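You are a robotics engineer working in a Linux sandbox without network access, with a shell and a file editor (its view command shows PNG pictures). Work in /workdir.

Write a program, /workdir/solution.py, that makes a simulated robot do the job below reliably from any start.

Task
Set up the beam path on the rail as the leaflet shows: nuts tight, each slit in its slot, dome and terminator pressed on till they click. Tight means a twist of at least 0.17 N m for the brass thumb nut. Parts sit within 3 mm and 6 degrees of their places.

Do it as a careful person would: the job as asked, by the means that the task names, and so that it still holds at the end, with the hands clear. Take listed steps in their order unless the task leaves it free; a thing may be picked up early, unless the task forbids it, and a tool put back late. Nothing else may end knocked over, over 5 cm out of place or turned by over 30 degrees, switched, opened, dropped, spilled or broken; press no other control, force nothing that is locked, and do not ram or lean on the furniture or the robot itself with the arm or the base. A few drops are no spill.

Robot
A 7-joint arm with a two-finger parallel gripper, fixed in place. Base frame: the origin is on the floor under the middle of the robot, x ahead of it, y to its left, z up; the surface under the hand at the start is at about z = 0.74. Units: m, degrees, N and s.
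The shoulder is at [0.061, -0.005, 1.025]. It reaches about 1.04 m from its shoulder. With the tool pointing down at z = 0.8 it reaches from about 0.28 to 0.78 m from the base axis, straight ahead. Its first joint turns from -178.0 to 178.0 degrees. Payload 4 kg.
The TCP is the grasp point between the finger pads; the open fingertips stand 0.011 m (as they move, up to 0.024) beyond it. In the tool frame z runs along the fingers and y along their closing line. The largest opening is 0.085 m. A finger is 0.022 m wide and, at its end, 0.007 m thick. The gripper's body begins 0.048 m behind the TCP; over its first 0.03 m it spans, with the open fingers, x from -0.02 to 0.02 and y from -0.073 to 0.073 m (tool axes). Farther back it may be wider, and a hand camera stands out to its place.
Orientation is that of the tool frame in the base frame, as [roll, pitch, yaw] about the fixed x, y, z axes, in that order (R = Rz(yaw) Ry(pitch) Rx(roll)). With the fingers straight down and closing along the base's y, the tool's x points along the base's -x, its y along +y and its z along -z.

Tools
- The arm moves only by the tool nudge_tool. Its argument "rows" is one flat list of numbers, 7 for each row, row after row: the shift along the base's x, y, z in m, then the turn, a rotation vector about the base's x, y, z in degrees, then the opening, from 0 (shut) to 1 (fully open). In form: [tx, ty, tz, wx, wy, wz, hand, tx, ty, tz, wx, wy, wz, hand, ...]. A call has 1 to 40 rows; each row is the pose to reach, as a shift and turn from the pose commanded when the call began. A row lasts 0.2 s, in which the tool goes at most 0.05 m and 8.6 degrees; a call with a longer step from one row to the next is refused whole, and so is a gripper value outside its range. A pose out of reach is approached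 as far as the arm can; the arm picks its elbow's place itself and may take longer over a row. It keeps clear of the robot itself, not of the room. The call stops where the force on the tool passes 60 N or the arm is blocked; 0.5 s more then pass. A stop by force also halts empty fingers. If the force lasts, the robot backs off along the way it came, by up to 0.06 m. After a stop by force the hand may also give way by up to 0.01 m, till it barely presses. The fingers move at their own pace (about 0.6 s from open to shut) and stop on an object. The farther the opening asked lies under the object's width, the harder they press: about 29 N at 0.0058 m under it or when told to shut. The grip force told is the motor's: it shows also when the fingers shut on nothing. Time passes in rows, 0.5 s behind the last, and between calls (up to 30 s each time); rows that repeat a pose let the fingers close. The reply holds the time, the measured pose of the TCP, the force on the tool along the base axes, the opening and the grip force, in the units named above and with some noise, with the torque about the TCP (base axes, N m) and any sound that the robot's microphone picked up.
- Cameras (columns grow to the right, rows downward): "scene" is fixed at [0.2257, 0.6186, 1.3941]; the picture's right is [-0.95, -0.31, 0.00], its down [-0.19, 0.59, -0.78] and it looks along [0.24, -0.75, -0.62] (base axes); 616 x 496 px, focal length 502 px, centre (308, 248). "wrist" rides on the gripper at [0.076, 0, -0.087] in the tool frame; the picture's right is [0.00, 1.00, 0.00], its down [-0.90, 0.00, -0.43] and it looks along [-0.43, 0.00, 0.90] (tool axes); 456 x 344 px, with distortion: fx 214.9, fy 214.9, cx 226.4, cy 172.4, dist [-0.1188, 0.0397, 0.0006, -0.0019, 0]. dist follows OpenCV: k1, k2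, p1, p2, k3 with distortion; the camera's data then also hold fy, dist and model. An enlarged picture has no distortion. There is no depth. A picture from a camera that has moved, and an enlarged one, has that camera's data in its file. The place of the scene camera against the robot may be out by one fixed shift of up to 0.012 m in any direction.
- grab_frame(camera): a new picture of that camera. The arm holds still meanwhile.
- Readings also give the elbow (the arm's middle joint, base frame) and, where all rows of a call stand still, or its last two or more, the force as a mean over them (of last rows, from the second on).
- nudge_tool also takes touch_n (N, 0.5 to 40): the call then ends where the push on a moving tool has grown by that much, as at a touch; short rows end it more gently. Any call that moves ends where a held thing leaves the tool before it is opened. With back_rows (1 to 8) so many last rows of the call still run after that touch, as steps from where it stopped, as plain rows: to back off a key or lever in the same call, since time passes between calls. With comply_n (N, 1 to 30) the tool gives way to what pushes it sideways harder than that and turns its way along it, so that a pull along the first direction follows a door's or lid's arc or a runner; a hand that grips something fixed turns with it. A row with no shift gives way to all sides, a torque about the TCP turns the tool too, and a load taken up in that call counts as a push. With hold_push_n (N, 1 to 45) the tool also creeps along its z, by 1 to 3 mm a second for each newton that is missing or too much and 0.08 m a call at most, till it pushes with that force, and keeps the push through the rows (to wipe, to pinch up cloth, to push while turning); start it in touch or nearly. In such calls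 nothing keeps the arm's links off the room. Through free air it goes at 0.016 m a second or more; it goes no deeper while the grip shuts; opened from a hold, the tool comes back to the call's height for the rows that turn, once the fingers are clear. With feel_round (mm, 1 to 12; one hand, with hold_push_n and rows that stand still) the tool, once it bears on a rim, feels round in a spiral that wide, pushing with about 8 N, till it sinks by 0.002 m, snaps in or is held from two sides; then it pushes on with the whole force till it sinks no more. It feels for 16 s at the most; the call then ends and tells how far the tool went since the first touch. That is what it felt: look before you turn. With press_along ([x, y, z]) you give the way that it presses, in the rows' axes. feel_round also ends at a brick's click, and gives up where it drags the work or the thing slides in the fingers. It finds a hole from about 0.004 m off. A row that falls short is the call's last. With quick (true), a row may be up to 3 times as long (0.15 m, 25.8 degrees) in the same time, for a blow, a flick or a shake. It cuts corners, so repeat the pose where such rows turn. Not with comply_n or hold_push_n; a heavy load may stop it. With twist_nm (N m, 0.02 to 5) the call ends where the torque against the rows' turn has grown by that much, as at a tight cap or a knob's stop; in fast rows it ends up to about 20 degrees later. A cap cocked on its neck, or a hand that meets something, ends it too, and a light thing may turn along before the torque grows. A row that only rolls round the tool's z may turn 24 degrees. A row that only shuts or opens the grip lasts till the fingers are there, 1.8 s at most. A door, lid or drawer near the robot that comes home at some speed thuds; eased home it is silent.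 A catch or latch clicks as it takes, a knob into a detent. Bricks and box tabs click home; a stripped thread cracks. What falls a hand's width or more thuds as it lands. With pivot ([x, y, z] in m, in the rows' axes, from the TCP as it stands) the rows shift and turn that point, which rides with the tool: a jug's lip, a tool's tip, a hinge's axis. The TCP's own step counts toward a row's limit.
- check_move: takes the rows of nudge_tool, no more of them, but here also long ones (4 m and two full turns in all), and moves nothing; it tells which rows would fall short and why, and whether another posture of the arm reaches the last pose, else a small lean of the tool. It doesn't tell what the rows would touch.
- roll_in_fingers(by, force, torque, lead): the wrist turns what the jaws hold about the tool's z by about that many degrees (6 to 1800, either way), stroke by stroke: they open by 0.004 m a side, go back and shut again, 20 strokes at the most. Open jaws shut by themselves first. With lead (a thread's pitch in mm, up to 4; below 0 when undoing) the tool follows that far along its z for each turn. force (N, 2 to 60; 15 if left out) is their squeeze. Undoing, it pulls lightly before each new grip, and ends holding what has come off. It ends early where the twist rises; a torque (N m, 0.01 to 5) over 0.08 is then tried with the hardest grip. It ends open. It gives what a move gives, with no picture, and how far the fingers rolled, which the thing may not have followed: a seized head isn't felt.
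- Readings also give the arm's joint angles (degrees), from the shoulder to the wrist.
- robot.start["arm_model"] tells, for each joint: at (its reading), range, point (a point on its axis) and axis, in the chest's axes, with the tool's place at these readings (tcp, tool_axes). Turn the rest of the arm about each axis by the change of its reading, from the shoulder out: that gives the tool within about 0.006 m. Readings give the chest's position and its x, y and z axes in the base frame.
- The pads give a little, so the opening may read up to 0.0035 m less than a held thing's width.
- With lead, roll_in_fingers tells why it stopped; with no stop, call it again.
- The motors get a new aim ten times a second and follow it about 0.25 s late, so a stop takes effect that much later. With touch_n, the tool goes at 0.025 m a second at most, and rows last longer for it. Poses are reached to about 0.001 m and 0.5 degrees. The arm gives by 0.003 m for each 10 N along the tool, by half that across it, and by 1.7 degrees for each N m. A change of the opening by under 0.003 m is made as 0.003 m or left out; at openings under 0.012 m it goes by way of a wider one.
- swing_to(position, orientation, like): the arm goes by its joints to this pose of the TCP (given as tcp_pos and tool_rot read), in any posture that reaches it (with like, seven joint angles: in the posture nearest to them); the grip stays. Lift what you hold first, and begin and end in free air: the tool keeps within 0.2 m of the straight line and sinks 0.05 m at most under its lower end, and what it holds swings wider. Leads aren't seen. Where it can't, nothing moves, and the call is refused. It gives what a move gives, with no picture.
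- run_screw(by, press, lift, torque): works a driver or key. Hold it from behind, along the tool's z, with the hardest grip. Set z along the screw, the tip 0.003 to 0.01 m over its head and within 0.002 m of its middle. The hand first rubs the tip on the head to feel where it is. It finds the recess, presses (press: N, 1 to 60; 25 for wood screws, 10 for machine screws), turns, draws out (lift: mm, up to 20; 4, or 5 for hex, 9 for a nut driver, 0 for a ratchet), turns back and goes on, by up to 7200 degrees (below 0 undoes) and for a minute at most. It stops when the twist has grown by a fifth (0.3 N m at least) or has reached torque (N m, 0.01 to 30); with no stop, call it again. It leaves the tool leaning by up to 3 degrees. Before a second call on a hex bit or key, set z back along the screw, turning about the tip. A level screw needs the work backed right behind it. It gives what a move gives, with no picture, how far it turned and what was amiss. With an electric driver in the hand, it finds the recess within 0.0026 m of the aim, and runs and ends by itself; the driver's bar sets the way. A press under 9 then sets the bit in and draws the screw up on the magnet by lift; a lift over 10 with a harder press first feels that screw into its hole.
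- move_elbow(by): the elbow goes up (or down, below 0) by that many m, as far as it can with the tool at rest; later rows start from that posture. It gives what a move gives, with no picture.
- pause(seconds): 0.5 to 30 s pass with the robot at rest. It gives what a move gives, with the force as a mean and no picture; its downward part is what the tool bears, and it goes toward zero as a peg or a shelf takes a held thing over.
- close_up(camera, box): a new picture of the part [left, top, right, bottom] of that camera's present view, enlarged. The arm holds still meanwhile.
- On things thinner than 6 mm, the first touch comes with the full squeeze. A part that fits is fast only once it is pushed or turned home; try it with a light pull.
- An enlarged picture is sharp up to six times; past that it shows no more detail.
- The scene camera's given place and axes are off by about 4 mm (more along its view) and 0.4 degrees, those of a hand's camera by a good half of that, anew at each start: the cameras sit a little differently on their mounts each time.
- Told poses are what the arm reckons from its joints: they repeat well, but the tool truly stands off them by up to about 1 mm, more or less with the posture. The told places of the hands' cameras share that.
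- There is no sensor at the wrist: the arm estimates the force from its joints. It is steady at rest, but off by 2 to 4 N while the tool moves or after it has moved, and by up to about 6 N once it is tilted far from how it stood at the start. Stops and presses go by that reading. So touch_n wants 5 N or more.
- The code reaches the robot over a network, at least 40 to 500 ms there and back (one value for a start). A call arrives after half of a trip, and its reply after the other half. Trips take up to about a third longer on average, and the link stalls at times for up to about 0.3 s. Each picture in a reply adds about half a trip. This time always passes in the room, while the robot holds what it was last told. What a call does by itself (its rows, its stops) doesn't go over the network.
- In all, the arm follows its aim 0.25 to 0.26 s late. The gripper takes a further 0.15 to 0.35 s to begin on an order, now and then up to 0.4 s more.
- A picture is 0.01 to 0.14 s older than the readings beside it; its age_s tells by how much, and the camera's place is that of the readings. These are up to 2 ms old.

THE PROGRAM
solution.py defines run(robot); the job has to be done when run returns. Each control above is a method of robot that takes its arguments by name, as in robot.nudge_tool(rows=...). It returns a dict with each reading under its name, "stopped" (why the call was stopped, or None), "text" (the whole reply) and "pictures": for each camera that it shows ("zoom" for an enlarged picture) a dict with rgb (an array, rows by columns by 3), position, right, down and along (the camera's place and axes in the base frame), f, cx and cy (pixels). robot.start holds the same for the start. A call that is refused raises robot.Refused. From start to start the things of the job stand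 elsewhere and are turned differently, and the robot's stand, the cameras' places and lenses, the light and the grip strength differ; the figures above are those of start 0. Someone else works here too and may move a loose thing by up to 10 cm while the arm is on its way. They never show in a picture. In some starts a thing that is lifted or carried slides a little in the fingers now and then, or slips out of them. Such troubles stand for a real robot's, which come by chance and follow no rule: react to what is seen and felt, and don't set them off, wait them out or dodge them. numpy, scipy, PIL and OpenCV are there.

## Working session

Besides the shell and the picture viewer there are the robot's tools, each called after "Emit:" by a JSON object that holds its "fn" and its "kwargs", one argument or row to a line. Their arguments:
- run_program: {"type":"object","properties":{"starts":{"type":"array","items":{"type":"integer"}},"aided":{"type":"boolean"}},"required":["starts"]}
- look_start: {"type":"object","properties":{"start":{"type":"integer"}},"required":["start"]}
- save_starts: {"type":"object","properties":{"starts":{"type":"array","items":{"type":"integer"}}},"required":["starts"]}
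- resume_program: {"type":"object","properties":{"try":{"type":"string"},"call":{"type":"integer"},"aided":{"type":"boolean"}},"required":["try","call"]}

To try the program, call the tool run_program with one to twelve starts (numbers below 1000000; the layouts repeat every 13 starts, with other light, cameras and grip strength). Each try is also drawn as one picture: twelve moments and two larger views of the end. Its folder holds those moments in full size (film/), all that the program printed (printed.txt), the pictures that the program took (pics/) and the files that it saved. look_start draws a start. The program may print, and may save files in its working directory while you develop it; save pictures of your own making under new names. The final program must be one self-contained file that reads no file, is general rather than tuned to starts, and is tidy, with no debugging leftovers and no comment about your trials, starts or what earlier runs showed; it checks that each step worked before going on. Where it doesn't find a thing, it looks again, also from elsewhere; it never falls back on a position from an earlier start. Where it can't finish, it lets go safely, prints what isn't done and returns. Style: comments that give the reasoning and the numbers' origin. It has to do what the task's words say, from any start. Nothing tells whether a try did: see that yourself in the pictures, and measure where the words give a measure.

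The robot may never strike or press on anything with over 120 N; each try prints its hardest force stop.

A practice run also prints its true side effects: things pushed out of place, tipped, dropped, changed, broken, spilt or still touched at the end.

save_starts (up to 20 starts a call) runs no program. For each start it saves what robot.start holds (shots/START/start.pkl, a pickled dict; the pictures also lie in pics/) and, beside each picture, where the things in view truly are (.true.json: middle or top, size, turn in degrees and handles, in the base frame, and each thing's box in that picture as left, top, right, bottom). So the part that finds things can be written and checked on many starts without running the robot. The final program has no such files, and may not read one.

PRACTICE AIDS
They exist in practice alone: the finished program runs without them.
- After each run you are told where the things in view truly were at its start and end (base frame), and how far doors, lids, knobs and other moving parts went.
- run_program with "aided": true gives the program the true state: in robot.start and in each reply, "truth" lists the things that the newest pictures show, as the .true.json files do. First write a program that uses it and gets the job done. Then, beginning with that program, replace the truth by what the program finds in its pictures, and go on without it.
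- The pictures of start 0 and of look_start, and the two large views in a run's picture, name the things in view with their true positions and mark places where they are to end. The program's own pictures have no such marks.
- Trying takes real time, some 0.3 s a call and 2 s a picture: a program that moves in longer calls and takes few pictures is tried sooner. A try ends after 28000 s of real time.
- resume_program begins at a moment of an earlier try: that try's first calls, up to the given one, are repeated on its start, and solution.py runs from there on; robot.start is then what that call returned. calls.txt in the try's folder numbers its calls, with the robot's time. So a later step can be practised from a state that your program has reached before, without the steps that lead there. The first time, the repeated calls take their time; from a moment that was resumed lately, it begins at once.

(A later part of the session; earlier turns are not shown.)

```bash
cd /workdir; cat dev/src/e_arm.py dev/src/g_plan.py
```

```text
# ------------------------------------------------------------------ the arm

# Lengths from robot.start["arm_model"]; the joints' ranges are j4 <= 145, |j6| <= 117, |j7| <= 175.
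SHOULDER, UPPER_ARM, FOREARM, WRIST_TO_TCP = np.array([0.06, 0.0, 1.025]), 0.4208, 0.3143, 0.3095
DOWN = np.diag([-1.0, 1.0, -1.0])
WIDE_OPEN = 85.0


class Trouble(Exception):
    """A step went wrong in a way that a fresh look and another try may mend."""


class Stuck(Exception):
    """The job can't be carried on."""


class Slipped(Trouble):
    def __init__(self, load):
        super().__init__(f"the {load.name} part slipped out of the fingers")
        self.load = load


def posture(tool):
    """Joint angles for tool poses with the elbow straight over the line from shoulder to wrist, and that line."""
    x, z = tool[..., :3, 0], tool[..., :3, 2]
    wrist = tool[..., :3, 3] - WRIST_TO_TCP * z - SHOULDER
    span = np.linalg.norm(wrist, axis=-1)

    def corner(a, b, opposite):
        return np.arccos(np.clip((a * a + b * b - opposite * opposite) / (2 * a * b), -1, 1))

    def dot(a, b):
        return np.sum(a * b, -1)

    j2 = np.arccos(wrist[..., 2] / span) - corner(UPPER_ARM, span, FOREARM)
    j4 = np.pi - corner(UPPER_ARM, FOREARM, span)
    out = unit(wrist * [1, 1, 0])
    side = np.cross(UP, out)
    forearm = out * np.sin(j2 + j4)[..., None] + UP * np.cos(j2 + j4)[..., None]
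    under = dot(z, np.cross(side, forearm))
    bend = np.where(under < 0, -1.0, 1.0)
    x_at_zero = np.cross(z, unit(np.cross(forearm, z))) * bend[..., None]
    joints = [np.arctan2(out[..., 1], out[..., 0]), j2, 0 * j2, j4, np.arctan2(-bend * dot(z, side), bend * under),
              bend * np.arccos(np.clip(dot(forearm, z), -1, 1)), np.arctan2(dot(np.cross(x, x_at_zero), z), dot(x, x_at_zero))]
    return np.degrees(np.stack(joints, -1)), wrist


def wrist_roll(joints):
    """The last joint's angle; where the wrist is nearly straight, joint 5 turns about the same axis."""
    return wrapped(joints[..., 6] + joints[..., 4] * np.clip((40 - np.abs(joints[..., 5])) / 20, 0, 1))


def strain(tool, most_roll=150):
    """A cost for tool poses: 0 where the arm is at ease, rising near its limits, infinite past them."""
    joints, wrist = posture(tool)
    span, out, bend = np.linalg.norm(wrist, axis=-1), np.hypot(wrist[..., 0], wrist[..., 1]), joints[..., 5]
    cost = np.clip((28 - bend) / 20, 0, 1.25) ** 2         # with the wrist straight, small moves swing the whole arm
    for value, easy, limit in ((span, 0.69, 0.727), (span, 0.31, 0.262), (out, 0.23, 0.16), (np.abs(bend), 100, 114),
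                               (np.abs(wrist_roll(joints)), 90, most_roll)):
        excess = np.maximum((value - easy) / (limit - easy), 0)
        cost = cost + np.where(excess > 1, np.inf, 2 * excess ** 2)
    return cost


def leaning(lean, yaw):
    """The tool's axes: pointing down, turned by yaw (degrees), then leaned by a rotation vector (radians)."""
    return Rotation.from_rotvec(lean).as_matrix() @ turn(UP, yaw) @ DOWN


def leg(start, goal, step, degrees, long_way=False, eased=True):
    """Tool poses along a straight line, at most a step (m) and some degrees apart. Lean and yaw change
    evenly, so that the hand never tips farther than at the ends; long_way takes the yaw the other way round."""
    leans = [rotation_between(-UP, T[:3, 2]) for T in (start, goal)]
    yaws = [heading((lean.T @ T[:3, :3] @ DOWN)[:, 0]) for lean, T in zip(leans, (start, goal))]
    leans = Rotation.from_matrix(leans).as_rotvec()
    spin = wrapped(yaws[1] - yaws[0])
    spin -= math.copysign(360, spin) * long_way
    way, tip = goal[:3, 3] - start[:3, 3], leans[1] - leans[0]
    count = max(np.linalg.norm(way) / step, (abs(spin) + np.degrees(np.linalg.norm(tip))) / degrees)
    s = np.linspace(0, 1, math.ceil(count * (1.5 if eased else 1) + 1e-6) + 1)[1:]
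    return [pose(start[:3, 3] + k * way, leaning(leans[0] + k * tip, yaws[0] + k * spin))
            for k in (s * s * (3 - 2 * s) if eased else s)]


class Arm:
    """The robot's controls, in terms of tool poses and openings in mm."""

    def __init__(self, robot):
        self.robot, self.asked = robot, WIDE_OPEN
        self.held, self.grip = None, 0.0            # the thing in the fingers, posed in the tool frame, and its width
        self.heard = ""                             # the sounds since this was last cleared
        self.headroom = 0.085                       # things may have been moved unseen, and the tallest is 78 mm
        self._read(robot.start)
        self.aim = self.tool                        # the pose last asked for, from which rows count

    def _read(self, reply):
        self.tool = pose(reply["tcp_pos"], Rotation.from_euler("xyz", reply["tool_rot"], degrees=True).as_matrix())
        self.opening, self.joints = reply["grip_width"] / MM, np.array(reply["joint angles"])
        self.elbow, self.force, self.stopped = np.array(reply["elbow"]), np.array(reply["force"]), reply.get("stopped")
        self.heard += str(reply.get("heard", ""))
        self.text = reply.get("text", "")  # dev

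    def call(self, name, **arguments):
        try:
            reply = getattr(self.robot, name)(**arguments)
        except self.robot.Refused as refusal:
            raise Trouble(f"{name} was refused: {refusal}") from None
        if "tcp_pos" in reply:
            self._read(reply)
        if self.held and self.opening < self.grip - 4:
            load, self.held, self.aim = self.load, None, self.tool
            raise Slipped(load)
        return reply

    @property
    def hand(self):
        return hand_at(self.tool, self.opening)

    @property
    def load(self):
        """What the fingers hold, posed in the base frame."""
        return self.held.at(self.tool @ self.held.T)

    def follow(self, poses, openings=None, **options):
        """A row for each pose. Tells whether a stop ended the move early."""
        steps = list(zip(poses, openings or itertools.repeat(self.asked)))
        while steps:
            rows, start = [], self.aim
            while steps and len(rows) < 40 and not (rows and np.linalg.norm(rows[-1][3:6]) > 155):
                end, self.asked = steps.pop(0)
                rows.append(np.r_[(end - start)[:3, 3], Rotation.from_matrix(end[:3, :3] @ start[:3, :3].T).as_rotvec(degrees=True),
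                                  self.asked / WIDE_OPEN])
            self.call("nudge_tool", rows=np.round(rows, 5).ravel().tolist(), **options)
            if self.stopped or "hold_push_n" in options:
                self.aim = self.tool
                return bool(self.stopped)
            # Each move misses its aim anew by some 0.35 mm, so only a large or a lasting miss is worth heeding,
            # and only while no load bends the arm.
            share = 0 if np.abs(self.force).max() > 7 else 0.2 if apart(end, self.tool)[0] < 2 * MM else 1
            self.aim = end @ from_twist(share * to_twist(inverse(end) @ self.tool))
        return False

    def move(self, *legs):
        """Go through free air along lists of poses, with a halt at each corner that the lag would cut."""
        poses = [T for poses in legs for T in poses + poses[-1:]]
        if self.follow(poses[:-1]):
            self.headroom = min(self.headroom + 0.04, 0.2)
            raise Trouble(f"the arm was stopped on its way: {self.stopped}")
        distance, degrees = apart(self.tool, poses[-1])
        if distance > 0.008 or degrees > 3:
            raise Trouble("the arm fell short of its aim")

    def line(self, goal, step=0.025):
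        self.move(leg(self.aim, goal, step, 6))

    def withdraw(self, way):
        """Leave a contact. Under load the arm stands off its aim, so this move makes no claim to arrive."""
        self.follow(leg(self.aim, shifted(self.aim, way), 0.015, 6))

    def feel(self, goal, newtons=8, step=1.5 * MM):
        """Creep towards a pose; tells whether a touch came first. The stop acts 0.25 s late and the arm
        gives 0.3 to 0.6 mm a newton, so rows of 1.5 mm add up to 6 N to the touch."""
        return self.follow(leg(self.aim, goal, step, 2, eased=False), touch_n=newtons)

    def feel_round(self):
        """From a touch on a rim, spiral till the held part finds its hole."""
        self.follow([self.aim] * 3, hold_push_n=10, feel_round=4, press_along=[0, 0, -1])

    def fingers(self, opening):
        self.asked = float(np.clip(opening, 0, WIDE_OPEN))
        self.follow([self.aim])

    def swing(self, goals):
        """Get into the posture that posture() reckons with, at the first of some poses that the arm finds a way to."""
        for goal in goals:
            with contextlib.suppress(Trouble):
                self.call("swing_to", position=goal[:3, 3].tolist(), like=posture(goal)[0].tolist(),
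                          orientation=Rotation.from_matrix(goal[:3, :3]).as_euler("xyz", degrees=True).tolist())
                self.aim = self.tool
                if not self.stopped:
                    return
        raise Trouble("the arm found no way to its working posture")

    def raise_elbow(self):
        """Rows let the elbow wander aside, while strain() reckons with it on top."""
        sag = SHOULDER[2] + UPPER_ARM * math.cos(math.radians(posture(self.tool)[0][1])) - self.elbow[2]
        if sag > 0.015:
            self.call("move_elbow", by=sag + 0.02)
            log("  elbow", sag, self.joints)  # dev

    def travel(self, goal, room, opening=None):
        """Go up, across and down to a pose."""
        opening = self.asked if opening is None else opening
        for margin in (0.015, 0.007, 0.003):
            legs = route(self.aim, goal, max(self.opening, 0 if self.held else opening), self.held, room, self.headroom, margin)
            if legs:
                break
        else:
            raise Trouble("no free way leads to the next pose")
        legs = [leg(start, end, 0.03 if self.held else 0.04, 7.5, long_way) for start, end, long_way in legs]
        if opening != self.asked and len(legs) > 1:         # the fingers change only once they are clear
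            self.move(legs.pop(0))
        self.asked = opening
        self.move(*legs)
        self.raise_elbow()


def route(start, goal, opening, held, room, headroom, margin):
    """Legs (start, end, long_way) of a short free way between two tool poses, or None.

    The way is sought over stops above both ends, and stops drawn in to where the arm is at ease. Legs count as
    free till the best way uses them, so that only a few have to be checked.
    """

    def bodies(tool):
        return [hand_at(tool, opening)] + ([held.at(tool @ held.T)] if held else [])

    def gap(tool):
        return min(room.gap(body, margin) for body in bodies(tool))

    def lowest(tool):
        return min(apply(body.T, body.shape.corners)[:, 2].min() for body in bodies(tool))

    @functools.cache
    def free(a, b):
        """Which way round the hand can turn on a leg, or None. Only straight up from an end may it pass closer than the margin."""
        least = min(gap(stops[a]), gap(stops[b]), margin + 1.5 * MM) - 1.5 * MM if across[a, b] < 0.004 and spin[a, b] < 2 else margin
        for long_way in (False, True):
            poses = np.array([stops[a]] + leg(stops[a], stops[b], 0.02, 10, long_way, eased=False))
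            reached = np.isfinite(strain(poses, 168))
            if (reached[reached.argmax() * (a == 0):].all() and np.abs(np.diff(wrist_roll(posture(poses)[0]))).max() < 150
                    and all(gap(T) >= least for T in poses[1:])):
                return long_way
        return None

    stops, floor = [], TABLE + headroom * (np.linalg.norm((goal - start)[:2, 3]) > 0.06)
    for end in (start, goal):
        stops += [shifted(end, rise * UP) for rise in (0.02, 0.04, 0.06, 0.09, 0.12, 0.16, 0.21, 0.27, max(floor - lowest(end), 0.01))]
        stops += [shifted(end, rise * UP - inward * unit(end[:3, 3] * [1, 1, 0])) for rise in (0.07, 0.13) for inward in (0.05, -0.05)]
    for place in (start[:3, 3], goal[:3, 3], (start + goal)[:3, 3] / 2):
        out = unit(place * [1, 1, 0])
        stops += [pose(out * radius + (floor + rise) * UP, leaning((0, 0, 0), heading(out) + 180 + yaw))
                  for radius in (0.42, 0.6) for rise in (0.07, 0.15, 0.25) for yaw in (-60, 60)]
    stops = np.array([start, goal] + [T for T in stops if np.isfinite(strain(T, 168)) and gap(T) >= margin])
    way = stops[:, None, :3, 3] - stops[:, :3, 3]
    across, low = np.hypot(way[..., 0], way[..., 1]), np.maximum(floor - np.array([lowest(T) for T in stops]), 0)
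    spin = np.degrees(np.arccos(np.clip((np.einsum("aij,bij->ab", stops[:, :3, :3], stops[:, :3, :3]) - 1) / 2, -1, 1)))
    # In seconds; going across under the headroom costs far more than rising to it.
    cost = 0.8 + np.maximum(np.linalg.norm(way, axis=-1) / 0.13, spin / 25) + 3000 * across * np.maximum(low, low[:, None])
    for _ in range(150):
        total, before = dijkstra(cost, indices=0, return_predecessors=True)
        if np.isinf(total[1]):
            break
        path = [1]
        while path[0]:
            path.insert(0, before[path[0]])
        blocked = next((pair for pair in zip(path, path[1:]) if free(*pair) is None), None)
        if blocked is None:
            return [(stops[a], stops[b], free(a, b)) for a, b in zip(path, path[1:])]
        cost[blocked] = np.inf
    return None


class Room:
    """The table and the things on it, for clearance checks."""

    def __init__(self, things):
        self.things = list(things)
        self.points = [apply(thing.T, thing.shape.probes) for thing in self.things]
        self.centres = np.array([thing.centre for thing in self.things]).reshape(-1, 3)
        self.radii = np.array([thing.shape.radius for thing in self.things])

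    def gap(self, body, most):
        """The least distance (m) between a body and the room, if that is under most."""
        probes = apply(body.T, body.shape.probes)
        low, high = probes.min(0), probes.max(0)
        most = min(most, low[2] - TABLE)
        away = np.linalg.norm(self.centres - np.clip(self.centres, low, high), axis=1) - self.radii
        near = np.flatnonzero(away < max(most, 0))
        if len(near):
            most = body.shape.gap(body.local(np.vstack([self.points[k] for k in near])), most)
        for k in near[self.radii[near] > 0.04]:     # a corner can get between the samples of a wide face
            most = self.things[k].shape.gap(self.things[k].local(probes), most)
        return most

# ------------------------------------------------------------------ planning grasps

def pinches(kind):
    """Where the pads can hold a part: the axis they close along, from where to where, a cost for a poor place,
    and the flat faces there as (from, to) along each of the two other axes, all in mm.
    The poor places only serve to get a part out of a corner."""
    if kind in WINDOWS:
        plate, cap = (8, 8) if kind == "orange" else (2, 4.5)
        return [(1, -15, 15, 0, [(1 - cap, cap - 1, 33, 45), (0.5 - plate, plate - 0.5, 1, 32)]),
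                (0, -cap, cap, 0, [(-14, 14, 1 if kind == "orange" else 33, 45)]), (2, 0, 46, 2, [(-plate, plate, -14, 14)])]
    holder = [(1, -22, 22, 0, [(-14, 14, 20, 48)]), (1, -22, 22, 2, [(-46, 46, 20, 48)])]
    return {"silver": holder, "teal": holder,
            "stage": [(0, -23.7, 23.7, 0, [(-2, 2, 19.5, 29)]), (0, -8.8, 8.8, 4, [(40, 56, 10, 27)])],
            "detector": [(1, -23, 23, 0, [(-14, 14, 30, 59)]), (0, -20.5, 25.8, 2, [(-14, 14, 30, 57)])],
            "screen": [(0, -5, 5, 0, [(-4, 4, 26, 49)]), (2, 0, 50, 3, [(-4, 4, -4, 4)]), (0, -1.4, 1.4, 4, [(-55, -20, 34, 48)])],
            "nut": [(1, -12.4, 12.4, 0, [(-1, 1, 5.5, 15)]), (2, 0, 15, 2, [(-6, 6, -6, 6)])],
            "powder": [(1, -17.5, 17.5, 0, [(-1.5, 1.5, 0.5, 13.5)])],       # never by its face, which holds the powder
            "dome": [(1, -12.4, 12.4, 0, [(-1, 1, 0.5, 15.5)]), (2, 0, 24.4, 3, [(-3, 3, -3, 3)])],
            "terminator": [(1, -7.6, 7.6, 0, [(-1, 1, 7.5, 24)]), (2, 0, 25.8, 2, [(-3, 3, -3, 3)]),
                           (1, -3.9, 3.9, 3, [(-1, 1, 0.5, 6.5)])]}[kind]


@functools.cache
def grasps(kind):
    """Tool poses in a part's frame that hold it, with their widths (mm) and a cost for a poor hold."""
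    tools, widths, costs, shape = [], [], [], SHAPES[kind]
    for axis, low, high, poor, faces in pinches(kind):
        closing, (first, second), width = np.eye(3)[axis], np.delete(np.eye(3), axis, 0), round(high - low, 1)
        face = np.array([u * first + v * second for u0, u1, v0, v1 in faces
                         for u in np.linspace(u0, u1, round(u1 - u0) + 1) for v in np.linspace(v0, v1, round(v1 - v0) + 1)])
        hand, body = hand_shape(round(width) + 6), np.vstack([shape.points, shape.skin])
        for lean in [0] if shape.round and axis == 2 else range(-165, 181, 15):
            z = turn(closing, lean) @ -second
            x, along = np.cross(closing, z), face @ z
            for depth, aside in itertools.product((3, 4.5, 6, 7.5, 9, 11, 14, 18), (0, -4, 4, -7, 7, -10, 10, -13, 13)):
                tip = along.min() + depth
                middle = (face[along <= (tip if lean else np.inf)] @ x).mean() + aside
                held = face[(along <= tip) & (np.abs(face @ x - middle) <= 10.5)]
                # What keeps the part from swinging between the pads is how far the held patch spreads.
                spread = np.sqrt(held.var(0).sum()) if len(held) > 6 else 0
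                tool = pose(((tip - fingertip(width)) * z + middle * x + (low + high) / 2 * closing) * MM, np.c_[x, closing, z])
                if spread > 1.5 and tip < along.max() + 9 and hand.gap(apply(inverse(tool), body), MM) >= MM:
                    for side in (0, 180) if len(symmetries(kind)) == 1 or axis == 2 else (0,):
                        tools.append(tool @ flat_pose(0, 0, 0, side))
                        widths.append(width)
                        # The camera sees little of a part that is pinched across a thin side.
                        costs.append(poor + 6 / spread + 4 / depth + (aside / 8) ** 2 * 0.5 + min(abs(lean) / 45, 2) * 0.5 + (width < 12))
    return np.array(tools), np.array(widths), np.array(costs)


def awkwardness(tools, widths):
    """A cost for tool poses (grasps by copies) from the arm's strain and the hand's lean; infinite into the table,
    where the arm could not draw back along the fingers and straight up, and where the wrist would bend backwards
    and aside, which it can only get to by flipping over."""
    lean = angle_between(tools[..., :3, 2], -UP)
    cost = np.where(lean < 66, (lean / 40) ** 2, np.inf)
    for width in np.unique(widths):
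        rows, columns = np.nonzero(np.isfinite(cost) & (widths == width)[:, None])
        some = tools[rows, columns]
        lowest = (some[:, 2, :3] @ hand_shape(round(width)).corners.T).min(1, initial=np.inf) + some[:, 2, 3]
        away = strain(backed(some, 0.06), 165) + strain(shifted(some, 0.06 * UP), 165)
        joints = posture(some)[0]
        usable = (lowest > TABLE + 0.6 * MM) & np.isfinite(away) & ((joints[:, 5] > 5) | (np.abs(joints[:, 4]) < 45))
        cost[rows, columns] += np.where(usable, strain(some), np.inf)
    return cost


class Surroundings:
    """Clearance costs: fingers may all but graze what is heavy, and keep farther from what is loose."""

    def __init__(self, bench, part, least=1.0):
        self.firm = Room(t for t in bench.room(part).things if t not in bench.loose)
        self.loose = Room(t for t in bench.loose if t is not part)
        self.least, self.failed = least, bench.failed_grasps

    def sifted(self, tools, widths, costs):
        """The costs of tool poses (grasps by copies), made infinite where the fingertips alone have no room."""
        for width in np.unique(widths):
            rows, columns = np.nonzero(np.isfinite(costs) & (widths == width)[:, None])
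            tips = [(x, side * (width / 2 + y), fingertip(width + 6)) for x in (-11, -4, 4, 11) for y in (3, 10) for side in (1, -1)]
            points = apply_each(tools[rows, columns], np.multiply(tips, MM)).reshape(-1, 3)
            for room, least in ((self.firm, 0.6), (self.loose, self.least)) if len(rows) else ():
                for thing in itertools.compress(room.things, np.linalg.norm(room.centres - points.mean(0), axis=1) < room.radii + 0.08):
                    blocked = (thing.shape.gaps(thing.local(points), MM) < min(least, 0.6) * MM).reshape(len(rows), -1).any(1)
                    costs[rows[blocked], columns[blocked]] = np.inf
        return costs

    def cost(self, hands):
        firm, loose = 2.0, 4.0
        for hand in hands:
            firm = min(firm, self.firm.gap(hand, firm * MM) / MM)
            loose = min(loose, self.loose.gap(hand, loose * MM) / MM) if firm > 0.6 else loose
            if firm <= 0.6 or loose < self.least:
                return np.inf
        return 0.3 * (2 - firm) ** 2 + 0.15 * (4 - loose) ** 2

    def taking(self, tool, width):
        """The cost of coming in along the fingers to a grasp, and the opening to do it with."""
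        shut = self.cost([hand_at(tool, width)])
        for spare, cost in ((12, 0), (6, 0.7)) if np.isfinite(shut) else ():
            cost += self.cost(hand_at(backed(tool, back), width + spare) for back in (0, 0.012, 0.03, 0.055))
            if np.isfinite(cost):
                again = sum(np.linalg.norm((T - tool)[:3, 3]) < 0.012 and abs(T[:3, 1] @ tool[:3, 1]) > 0.9 for T in self.failed)
                return max(cost, shut) + 2 * again ** 2, width + spare
        return np.inf, None

    def putting(self, tool, width, shorts):
        """The cost of coming down to a pose and leaving it open, with the opening and how far short (m) to stop."""
        for short, (spare, cost) in itertools.product(shorts, ((10, 0), (6, 0.3))):
            cost += self.cost(hand_at(shifted(tool, (short + rise) * MM * UP), width + wider)
                              for rise, wider in ((0, 0), (0, spare), (15, spare), (40, spare)))
            if np.isfinite(cost):
                return cost + 0.2 * short, (width + spare, short * MM)
        return np.inf, None


Taking = collections.namedtuple("Taking", "cost grasp skew width opening")      # grasp: the tool in the part's frame
Putting = collections.namedtuple("Putting", "goal opening short")


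def cheapest(check, poses, rough, limit=np.inf):
    """(cost, index, details) of the best pose under a limit. The rough costs are lower bounds, so the
    slow check is only needed till no pose that is left can do better."""
    found = None
    for k in np.argsort(rough):
        if rough[k] >= limit:
            break
        cost, details = check(poses[k])
        if rough[k] + cost < limit:
            limit, found = rough[k] + cost, (rough[k] + cost, k, details)
    return found


def plan_putting(held, width, goals, around, shorts, goal_costs=0.0):
    """The cheapest of the goals for a part as it is held, or None. The part may be let go some mm
    short of its goal (shorts) where it then slides home by itself."""
    tools = goals @ inverse(held.T)
    put = cheapest(lambda tool: around.putting(tool, width, shorts), tools, awkwardness(tools[None], np.array([width]))[0] + goal_costs)
    return put and Putting(goals[put[1]], *put[2])


def plan_taking(thing, goals, around, shorts, goal_costs=0.0, straight=False, skew=0):
    """The cheapest grasp that is free both where the part lies and at one of the goals, or None.
    The hand may come in skewed by some degrees; the closing pads then turn the part square."""
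    (tools, widths, costs), skew = grasps(thing.name), flat_pose(0, 0, 0, skew)
    if straight:
        kept = (tools[:, 2, 2] < -0.999) & (np.abs(tools[:, :2, 3]).max(1) < 0.1 * MM)
        tools, widths, costs = tools[kept], widths[kept], costs[kept]
    copies = symmetries(thing.name)
    picks = (thing.T @ copies)[None] @ (tools @ skew)[:, None]
    pick_costs = around.sifted(picks, widths, awkwardness(picks, widths))
    kept = np.isfinite(pick_costs).any(1)
    tools, widths, costs, picks, pick_costs = (column[kept] for column in (tools, widths, costs, picks, pick_costs))
    places = goals[None] @ tools[:, None]
    place_costs = awkwardness(places, widths) + goal_costs
    best, limit, bounds = None, np.inf, costs + pick_costs.min(1) + place_costs.min(1)
    for g in np.argsort(bounds):
        if bounds[g] >= limit:
            break
        take = cheapest(lambda tool: around.taking(tool, widths[g]), picks[g], pick_costs[g], limit - costs[g] - place_costs[g].min())
        put = take and cheapest(lambda tool: around.putting(tool, widths[g], shorts), places[g], place_costs[g], limit - costs[g] - take[0])
        if put:
            best = Taking(costs[g] + put[0] + take[0], copies[take[1]] @ tools[g] @ skew, skew, widths[g], take[2])
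            limit = best.cost - 0.15        # a gain smaller than this isn't worth the search
    return best


def level_roll(thing):
    """Turn a round part's frame about its axis till its y lies level, as the pads best close that way."""
    z = thing.T[:3, 2]
    if thing.shape.round and abs(z[2]) < 0.99:
        y = unit(np.cross(UP, z))
        thing.T = pose(thing.T[:3, 3], np.c_[np.cross(y, z), y, z])


def lying_on(thing, others):
    """The loose things that a straight lift of this one would carry along or throw over."""
    def overlap(other, rise):
        return -other.shape.gaps(other.local(apply(thing.T, thing.shape.probes) + rise * MM * UP), 0).min()

    return [o for o in others if o is not thing and np.linalg.norm(o.centre - thing.centre) < o.shape.radius + thing.shape.radius
            and o.centre[2] > thing.centre[2] and max(overlap(o, rise) for rise in (3, 6, 10, 15, 20)) > overlap(o, 0) + 1.8 * MM]


def parked(thing, spot):
    """A part in each of the ways that it can rest on a spot, with a cost where it may topple."""
    for rest, tipping in rests(thing.name):
        for yaw in range(0, 360, 360 if thing.shape.round and abs(rest[2, 2]) > 0.99 else 30):
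            part = thing.at(flat_pose(*spot, yaw) @ rest)
            level_roll(part)
            yield part, 6 * (tipping < 5 and not thing.shape.round)        # a slit that stands on its 4 mm edge
```

```bash
cd /workdir; cat dev/src/d_find.py
```

```text
# ------------------------------------------------------------------ finding the small parts

# The colour that gives each kind of part away; the slits are named after theirs.
MARK = {"nut": "brass", "powder": "pink", "dome": "amber", "terminator": "dark"}


def level_picture(view, image, xs, ys, z):
    """An image of the view, redrawn as a map of the level z (rows along y, columns along x)."""
    T = view.T
    K = np.array([[view.f, 0, view.c[0]], [0, view.f, view.c[1]], [0, 0, 1]])
    grid = np.c_[[xs[1] - xs[0], 0, 0], [0, ys[1] - ys[0], 0], np.array([xs[0], ys[0], z]) - T[:3, 3]]
    H = K @ T[:3, :3].T @ grid
    level = cv2.warpPerspective(image, H, (len(xs), len(ys)), flags=cv2.INTER_LINEAR | cv2.WARP_INVERSE_MAP)
    level[H[2, 0] * np.arange(len(xs)) + H[2, 1] * np.arange(len(ys))[:, None] + H[2, 2] < 0.02] = 0
    return level


def by_station(views):
    groups = {}
    for view in views:
        groups.setdefault(id(view.shift), []).append(view)
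    return list(groups.values())


class Votes:
    """A grid of points over the table, each with how well the stations agree on its colour."""

    def __init__(self, views, low, high, step=2.5 * MM):
        self.stations, self.step = by_station(views), step
        self.xs, self.ys = (np.arange(low[i], high[i], step) for i in (0, 1))
        self.zs = np.arange(low[2], high[2], 2 * step)
        self.points = np.stack(np.meshgrid(self.zs, self.ys, self.xs, indexing="ij")[::-1], -1)
        self.seen_by = self._sum("clear")

    def _sum(self, colour):
        return np.array([sum(np.max([level_picture(v, v.colour(colour), self.xs, self.ys, z) for v in group], 0)
                             for group in self.stations) for z in self.zs])

    def peaks(self, colour, known):
        """The separate spots of a colour that lie in none of the known things, the best first."""
        # Squaring favours what all stations agree on over the streak that one leaves along its rays.
        votes = (self._sum(colour) / np.maximum(self.seen_by, 2)) ** 2
        for thing in known:
            near = (votes > 0.02) & (np.linalg.norm(self.points - thing.centre, axis=-1) < thing.shape.radius + 0.004)
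            votes[near] *= thing.distance(self.points[near]) > 1.5 * MM
        blobs = ndimage.gaussian_filter(votes, (0.8, 1.6, 1.6), mode="constant")
        if colour in ("dark", "white"):     # the floor and the leaflet have these too, but in sheets
            blobs -= 1.2 * ndimage.gaussian_filter(votes, (0.8, 6, 6), mode="nearest")
        while blobs.max() > 0.04:
            spot = self.points.reshape(-1, 3)[blobs.argmax()]
            near = np.nonzero(np.linalg.norm(self.points - spot, axis=-1) < 0.025)
            points = self.points[near]
            blobs[near] *= np.linalg.norm(points - spot, axis=1) > 0.017
            for _ in range(3):
                spot = np.average(points, 0, votes[near] * (np.linalg.norm(points - spot, axis=1) < 0.014) + 1e-9)
            yield spot


def directions(count):
    """Evenly spread unit vectors, from straight up to straight down."""
    z = np.linspace(1, -1, count)
    a = np.arange(count) * np.pi * (3 - 5 ** 0.5)
    return np.c_[np.sqrt(1 - z * z) * np.cos(a), np.sqrt(1 - z * z) * np.sin(a), z]


@functools.cache
def symmetries(kind):
    """The turns after which a part looks, and fits, the same."""
    count = 24 if SHAPES[kind].round else 2 if kind in WINDOWS else 1
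    return np.array([flat_pose(0, 0, 0, 360 * k / count) for k in range(count)])


@functools.cache
def attitudes(kind):
    """All the ways that a part may lie, some 15 degrees apart."""
    rolls = [turn(UP, a) for a in range(0, 360 // len(symmetries(kind)), 15)]
    return np.array([rotation_between(UP, d) @ roll for d in directions(180) for roll in rolls])


def closest_views(views, point, radius):
    """From each station the picture that shows the most round a point; the sharper one if several do."""
    best = []
    for group in by_station(views):
        def merit(view):
            room = np.minimum(view.project(point), view.size - view.project(point)).min() * view.pixel_size(point)
            return min(room, radius) - view.pixel_size(point)
        view = max(group, key=merit)
        if view.inside(view.project(point)):
            best.append(view)
    return best


def colour_match(thing, views, others):
    """How well the colours of a thing's surface show in the pictures."""
    shape, got, asked = thing.shape, 0.0, 1e-6
    for colour in set(shape.skin_colours):
        index = np.flatnonzero(shape.skin_colours == colour)
        stride = 1 + len(index) // 80
        points, normals = apply(thing.T, shape.skin[index[::stride]]), shape.skin_normals[index[::stride]] @ thing.T[:3, :3].T
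        for view in views:
            pixels = view.project(points)
            weight = np.maximum(np.sum(normals * unit(view.eye - points), 1), 0) * stride * (0.15 if colour == "grey" else 1)
            weight *= view.clear[view.cells(pixels)] & view.inside(pixels, 0) & ~hidden_by(others, points, view.eye, 0.5 * MM)
            got, asked = got + weight @ view.colour_map(colour)[view.cells(pixels)] / 255, asked + weight.sum()
    return got / asked


def clearance(shape, poses, others):
    """How far (m) each pose stays off the table and other things; below 0, how deep it lies in them."""
    points = apply_each(poses, shape.feelers).reshape(-1, 3)
    gaps = [points[:, 2] - TABLE] + [other.shape.gaps(other.local(points), 5 * MM) for other in others]
    return np.min(gaps, 0).reshape(len(poses), -1).min(1)


def neighbours_of(thing, others):
    return [o for o in others if o is not thing and o.distance(thing.centre[None])[0] < thing.shape.radius + 0.06]


def likeness(thing, views, others):
    """0 to 1: how well edges and colours together bear a pose out."""
    others = neighbours_of(thing, others)
    support, length = edge_support(thing, views, others, 0.45 * MM)
    sunk = min(clearance(thing.shape, thing.T[None], others)[0], 0)
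    return float(support * colour_match(thing, views, others) * length / (length + 30) * np.exp(-(sunk / 0.005) ** 2))


def drawn(weights, count):
    """Indices of so many samples, drawn evenly by their weights, and the weight that each stands for."""
    total = np.cumsum(weights)
    return np.searchsorted(total, (np.arange(count) + 0.5) / count * total[-1]), total[-1] / count


ASPECTS = directions(300)


@functools.cache
def aspects(shape):
    """What shows from each of the ASPECTS: edge samples and their length (mm), surface samples and their area."""
    rows = []
    for way in ASPECTS:
        eye = shape.centre + 0.25 * way
        edges, _ = shape.visible_edges(eye)
        points, across = shape.points[edges] / MM, np.cross(shape.tangents[edges], way)
        length, across = shape.length[edges] * np.linalg.norm(across, axis=1) + 1e-6, unit(across)
        # Edges that fall together in the picture share the credit for the one line that shows there.
        aside, along = (points @ axes.T - np.sum(points * axes, 1) for axes in (across, np.cross(across, way)))
        crowd = np.sum(np.exp(-aside ** 2 / 1.5) * np.maximum(1 - np.abs(along) / length, 0) * (across @ across.T) ** 8, 1)
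        some, length = drawn(length / crowd, 72)
        rows.append((edges[some], length, *drawn(np.maximum(shape.skin_normals @ way, 0) * shape.skin_areas * ~shape.hides(shape.skin, eye), 48)))
    return [np.array(column) for column in zip(*rows)]


class Sight:
    """One view's say on many poses of a shape round a spot, with the known things in the way."""

    def __init__(self, shape, view, spot, others):
        self.shape, self.view, self.scale = shape, view, view.pixel_size(spot)
        colours, self.colour_of = np.unique(shape.skin_colours, return_inverse=True)
        self.colour_maps, self.plain = np.array([view.colour_map(colour) for colour in colours]), shape.skin_colours == "grey"
        self.depth, step = np.full(view.clear.shape, 9.0, np.float32), math.ceil(MM / self.scale)
        low, high = (np.clip(view.project(spot) + side * 1.8 * shape.radius / self.scale, 0, view.size).astype(int) for side in (-1, 1))
        pixels = np.stack(np.meshgrid(*(np.arange(a, b, step) + (step - 1) / 2 for a, b in zip(low, high))), -1)
        rays, part = view.rays(pixels.reshape(-1, 2)), self.depth[low[1]:high[1], low[0]:high[0]]
        for other in others:
            depth = (other.cast(view.eye, rays) * (rays @ view.T[:3, 2]) + 2 * MM).reshape(pixels.shape[:2])
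            np.minimum(part, depth.repeat(step, 0).repeat(step, 1)[:part.shape[0], :part.shape[1]], out=part)
        self.depth *= cv2.erode(np.uint8(view.clear), np.ones((5, 5), np.uint8), borderValue=0)

    def _looked_up(self, points):
        cells = self.view.cells(points[..., :2] / points[..., 2:] * self.view.f + self.view.c)
        return cells, points[..., 2] < self.depth[cells]

    def merit(self, poses, blur):
        """The mm of edge that show, less a toll on all that should; 3 mm² of the right colour count as one more."""
        shape, poses = self.shape, inverse(self.view.T) @ poses
        nearest = np.argmin((apply_each(poses, shape.centre[None]) @ poses[:, :3, :3])[:, 0] @ ASPECTS.T, 1)
        edges, length, skin, area = (column[nearest] for column in aspects(shape))
        points, tangents = apply_each(poses, shape.points[edges]), shape.tangents[edges] @ poses[:, :3, :3].transpose(0, 2, 1)
        cells, shown = self._looked_up(points)
        ways = way_of(tangents[..., :2] - points[..., :2] * tangents[..., 2:] / points[..., 2:])
        merit = length * np.sum(shown * (self.view.edge_maps(blur * MM / self.scale)[(ways, *cells)] / 100 - 0.15), 1)
        cells, shown = self._looked_up(apply_each(poses, shape.skin[skin]))
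        fits = self.colour_maps[(self.colour_of[skin], *cells)] / 255
        fits = np.where(self.plain[skin], (fits - 1) / 2, fits - 0.5)       # grey is everywhere, so it earns nothing
        return merit + 0.3 * area * np.sum(shown * fits, 1)


def mark_of(kind):
    """The middle of a part's telling colour."""
    return SHAPES[kind].skin[SHAPES[kind].skin_colours == MARK.get(kind, kind)].mean(0)


def distinct(poses, scores, kind, most, degrees):
    """The best of the poses that differ by some degrees, or by as much in their place."""
    kept, least, shape = [], math.cos(math.radians(degrees)), SHAPES[kind]
    middles = apply_each(poses, shape.centre[None])[:, 0]
    for k in np.argsort(-scores):
        same = (poses[kept, :3, 2] @ poses[k, :3, 2] > least) & ((poses[kept, :3, 0] @ (poses[k] @ symmetries(kind))[:, :3, 0].T).max(1) > least)
        if not (same & (np.linalg.norm(middles[kept] - middles[k], axis=1) < math.radians(degrees) * shape.radius)).any():
            kept.append(k)
            if len(kept) == most:
                break
    return poses[kept]


def best_pose(kind, spot, views, others, guesses=(), vague=False):
    """The part whose telling colour lies at a spot, or whose middle lies vaguely there, in its likeliest pose."""
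    shape = SHAPES[kind]
    mark, views = shape.centre if vague else mark_of(kind), closest_views(views, spot, max(shape.radius, 0.03))
    others = [o for o in others if o.distance(spot[None])[0] < shape.radius + 0.055]
    sights = [Sight(shape, view, spot, others) for view in views]
    resting = np.array([flat_pose(0, 0, TABLE, yaw) @ rest for rest, _ in rests(kind) for yaw in range(0, 360, 10)])
    ups = (resting[::36, None] @ symmetries(kind))[..., 2, :3].reshape(-1, 3)        # which way is up in a part that rests

    def merit(poses, blur):
        """Beside what the pictures say: a part neither sinks into things nor floats, and mostly lies on one of its faces."""
        if len(poses) > 4000:
            return np.r_[merit(poses[:4000], blur), merit(poses[4000:], blur)]
        gap, up = clearance(shape, poses, others) / MM, poses[:, 2, :3]
        tipped = np.degrees(np.abs(np.arcsin(up[:, 2:].clip(-1, 1)) - np.arcsin(ups[:, 2].clip(-1, 1))) if shape.round
                            else np.arccos((up @ ups.T).clip(-1, 1))).min(1)
        return (sum(sight.merit(poses, blur) for sight in sights) * 3 / max(len(sights), 1)
                - 12 / blur * np.maximum(-gap - 0.7, 0) - 6 * np.clip(gap - 1, 0, 4) + 15 / (1 + (tipped / 4) ** 2))

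    # The spot's height is its least certain side, so resting poses are also tried on the table, behind it from each view.
    R = np.concatenate([attitudes(kind), resting[:, :3, :3]])
    poses, marks = [pose(spot - R @ mark, R), np.reshape(guesses, (-1, 4, 4))], apply_each(resting, mark[None])[:, 0]
    for view in views:
        poses.append(pose(view.on_level(view.project(spot), marks[:, 2:]) - marks, np.tile(np.eye(3), (len(marks), 1, 1))) @ resting)
    poses, scatter = np.concatenate(poses), Tether(Thing(kind, shape, np.eye(4)), 1.5, min(6, 0.19 / shape.radius), pose(mark)).scatter
    if vague:
        rng, coarse = np.random.default_rng(0), max(shape.radius / 0.016, 1.6)
        poses = poses[rng.integers(len(poses), size=round(8e5 * shape.radius))]
        poses[:, :3, 3] += rng.normal(size=(len(poses), 3)) * 0.17 * shape.radius
        poses = distinct(poses, merit(poses, 1.5 * coarse), kind, 150, 12)
        poses, _ = climb(merit, poses, scatter, [(size * coarse, coarse) for size in (0.8, 0.6, 0.4, 0.4)])
    stages = (1, 1.6), (1, 1.6), (0.7, 1.6), (0.7, 0.8), (0.5, 0.8), (0.5, 0.8), (0.35, 0.8), (0.3, 0.5), (0.2, 0.5)
    poses, scores = climb(merit, distinct(poses, merit(poses, 2.5), kind, 20, 20), scatter, stages)
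    found = [Thing(kind, shape, T) for T in distinct(poses, scores, kind, 4, 10)]
    for thing in found:
        fit([Tether(thing, 1, 4)], views, (0.8, 0.5), others, most=200)
    thing = found[merit(np.array([thing.T for thing in found]), 0.5).argmax()]
    fit([Tether(thing, 1, 4)], views, (0.6, 0.4), others)
    thing.likeness = likeness(thing, views, others)
    return thing


# ------------------------------------------------------------------ finding what stands upright

class Maps:
    """The pictures redrawn as maps of levels over the table, in which templates are slid about."""

    def __init__(self, views, low, high, step):
        self.stations, self.step = by_station(views), step
        self.xs, self.ys = (np.arange(low[i], high[i], step) for i in (0, 1))
        self.smooth, self.maps = {}, {}

    def _drawn(self, group, image_of, z):
        """One station's pictures on one level, and where they show anything."""
        drawn, shown = 0, np.zeros((len(self.ys), len(self.xs)), np.float32)
        for view in sorted(group, key=lambda v: v.f):
            clear = level_picture(view, view.colour("clear"), self.xs, self.ys, z) > 0.99
            level = level_picture(view, image_of(view), self.xs, self.ys, z)
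            drawn, shown = np.where(clear.reshape(clear.shape + (1,) * (level.ndim - 2)), level, drawn), np.maximum(shown, clear)
        return drawn, cv2.erode(shown, np.ones((3, 3)))

    def _smooth(self, view):
        if view not in self.smooth:
            sigma = max(0.35 * self.step * view.f / (view.eye[2] - TABLE), 0.3)
            self.smooth[view] = cv2.GaussianBlur(view.rgb.astype(np.float32), (0, 0), sigma)
        return self.smooth[view]

    def _edges(self, level):
        strength, shares, _ = edge_ways(*(cv2.Sobel(level, cv2.CV_32F, *d, scale=0.125) for d in ((1, 0), (0, 1))))
        return saturate(strength / 1.5) * np.array(shares)

    def get(self, what, level):
        """The map (in percent) of a colour or of "edges" at a level (counted in steps); 20 where nothing is seen."""
        if (what, level) not in self.maps:
            total, count = 0.2 * 0.1, 0.1
            for group in self.stations:
                image_of = self._smooth if what == "edges" else lambda view: view.colour(what)
                drawn, shown = self._drawn(group, image_of, TABLE + level * self.step)
                total, count = total + shown * (self._edges(drawn) if what == "edges" else drawn), count + shown
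            self.maps[what, level] = np.uint8(100 * total / count + 0.5)
        return self.maps[what, level]

    def search(self, shape, z, others):
        """The three best poses of a shape standing clear of others at height z, by its level edges and its top's colours."""
        eye = shape.centre + [0, 0, 5.0]
        edges, _ = shape.visible_edges(eye)
        edges = edges[np.abs(shape.tangents[edges, 2]) < 0.9]
        rng = np.random.default_rng(0)
        edges = rng.choice(edges, min(110, len(edges)), False, shape.length[edges] / shape.length[edges].sum())
        top = np.flatnonzero((shape.skin_normals[:, 2] > 0.4) & ~shape.hides(shape.skin, eye))
        top = rng.choice(top, min(50, len(top)), False)
        points = np.vstack([shape.points[edges], shape.skin[top]])
        levels = np.round((points[:, 2] + z - TABLE) / self.step).astype(int)
        pad = int(np.abs(points).max() * 1.5 / self.step) + 2
        kinds = ["edges"] * len(edges) + list(shape.skin_colours[top])
        maps = {key: np.pad(m, [(0, 0)] * (m.ndim - 2) + [(pad, pad)] * 2, constant_values=20)
                for key in set(zip(kinds, levels)) for m in [self.get(*key)]}
        rows, columns = len(self.ys), len(self.xs)
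        best, best_yaw = np.zeros((rows, columns), np.float32), np.zeros((rows, columns))
        for yaw in np.linspace(0, 360, int(np.clip(4.5 * shape.radius / self.step, 60, 150)), endpoint=False):
            offsets = np.round(points @ turn(UP, yaw).T / self.step).astype(int) + pad
            ways = way_of(shape.tangents[edges] @ turn(UP, yaw).T)
            sums = np.zeros((2, rows, columns), np.uint16)
            for k, (i, j, _) in enumerate(offsets):
                layer = maps[kinds[k], levels[k]]
                sums[int(k >= len(edges))] += (layer[ways[k]] if k < len(edges) else layer)[j:j + rows, i:i + columns]
            score = sums[0] / np.float32(len(edges)) * (sums[1] / np.float32(len(top)) + 10)
            best_yaw[score > best] = yaw
            best = np.maximum(best, score)
        peaks = np.argwhere(best == cv2.dilate(best, np.ones((7, 7))))
        peaks = sorted(peaks, key=lambda peak: -best[tuple(peak)])[:40]
        poses = np.array([flat_pose(self.xs[i], self.ys[j], z, best_yaw[j, i]) for j, i in peaks])
        return poses[clearance(shape, poses, others) > -2.2 * self.step][:3]


def find_upright(kind, maps, views, heights, others, tilt=0.01, rest=np.eye(4), model=None):
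    """A thing at its likeliest places, the best first, standing (or lying as rest says) at one of these heights."""
    model = model or SHAPES[kind]
    shape, results = Shape.joined([(model, rest)]), []
    for z in heights:
        for T in maps.search(shape, z, others):
            for flip in (0, 180)[:2 - model.round]:         # outlines are often alike after half a turn
                thing = Thing(kind, model, T @ pose(shape.centre) @ flat_pose(0, 0, 0, flip) @ pose(-shape.centre) @ rest)
                near = closest_views(views, thing.centre, shape.radius) or views
                fit([Tether(thing, (10, 10, tilt), (tilt, tilt, 5))], near, np.array([1.5, 1, 0.6, 0.4]) * maps.step / MM, others, most=250)
                thing.likeness = likeness(thing, near, others)
                results.append(thing)
    return sorted(results, key=lambda thing: -thing.likeness) or [Thing(kind, model, np.eye(4))]


def find_by_outline(kind, maps, views, others):
    """A part standing on the bench, a tray or the rail; or else fallen over there; or else leaning on something."""
    found, enough = [], 0.3 if kind == "screen" else 0.43 if kind in STATIONS else 0.6
    for rest in [np.eye(4)] + [rest for rest, _ in rests(kind) if rest[2, 2] < 0.99]:
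        thing, *worse = find_upright(kind, maps, views, TABLE + np.array([8, 0, RAIL_HEIGHT]) * MM, others, 3, rest)
        near = closest_views(views, thing.centre, thing.shape.radius) or views
        fit([Tether(thing, 2, 3)], near, (1.2, 0.8, 0.6, 0.45), others)
        thing.likeness = likeness(thing, near, others)
        log("    outline", kind, rest[2, :3], thing.likeness, thing.centre)  # dev
        if thing.likeness > enough:
            return thing
        found += [thing] + worse
    seeds = []
    for thing in sorted(found, key=lambda t: -t.likeness):
        if thing.likeness and len(seeds) < 4 and all(np.linalg.norm(thing.centre - seed) > 0.35 * thing.shape.radius for seed in seeds):
            seeds.append(thing.centre)
            found.append(best_pose(kind, thing.centre, views, others, vague=True))
            log("    leaning", kind, found[-1].likeness, found[-1].centre, found[-1].T[2, :3])  # dev
            if found[-1].likeness > enough + 0.05:
                break
    return max(found, key=lambda thing: thing.likeness)


@functools.cache
def rests(kind):
    """The ways that a part can rest on the level z = 0, with the angle that would tip it: the most upright first."""
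    shape, found = SHAPES[kind], {}
    weights = [ConvexHull(corners).volume for _, corners in shape.solids]
    middle = np.average([(corners.min(0) + corners.max(0)) / 2 for _, corners in shape.solids], 0, weights)
    for plane in np.unique(ConvexHull(shape.corners).equations.round(5), axis=0):
        R = rotation_between(plane[:3], -UP)
        corners = (shape.corners - middle) @ R.T
        height = -corners[:, 2].min()
        face = corners[corners[:, 2] < 0.05 * MM - height, :2]
        margin = -ConvexHull(face, qhull_options="QJ").equations[:, 2].max() if len(face) > 2 else 0
        way = tuple(np.round([plane[2]] if shape.round else [plane[2], *np.abs(plane[:2])] if kind in WINDOWS else plane[:3], 1))
        if margin > 0.04 * height and way not in found:
            found[way] = pose(height * UP - R @ middle, R), np.degrees(np.arctan2(margin, height))
    return sorted(found.values(), key=lambda rest: -rest[0][2, 2])
```

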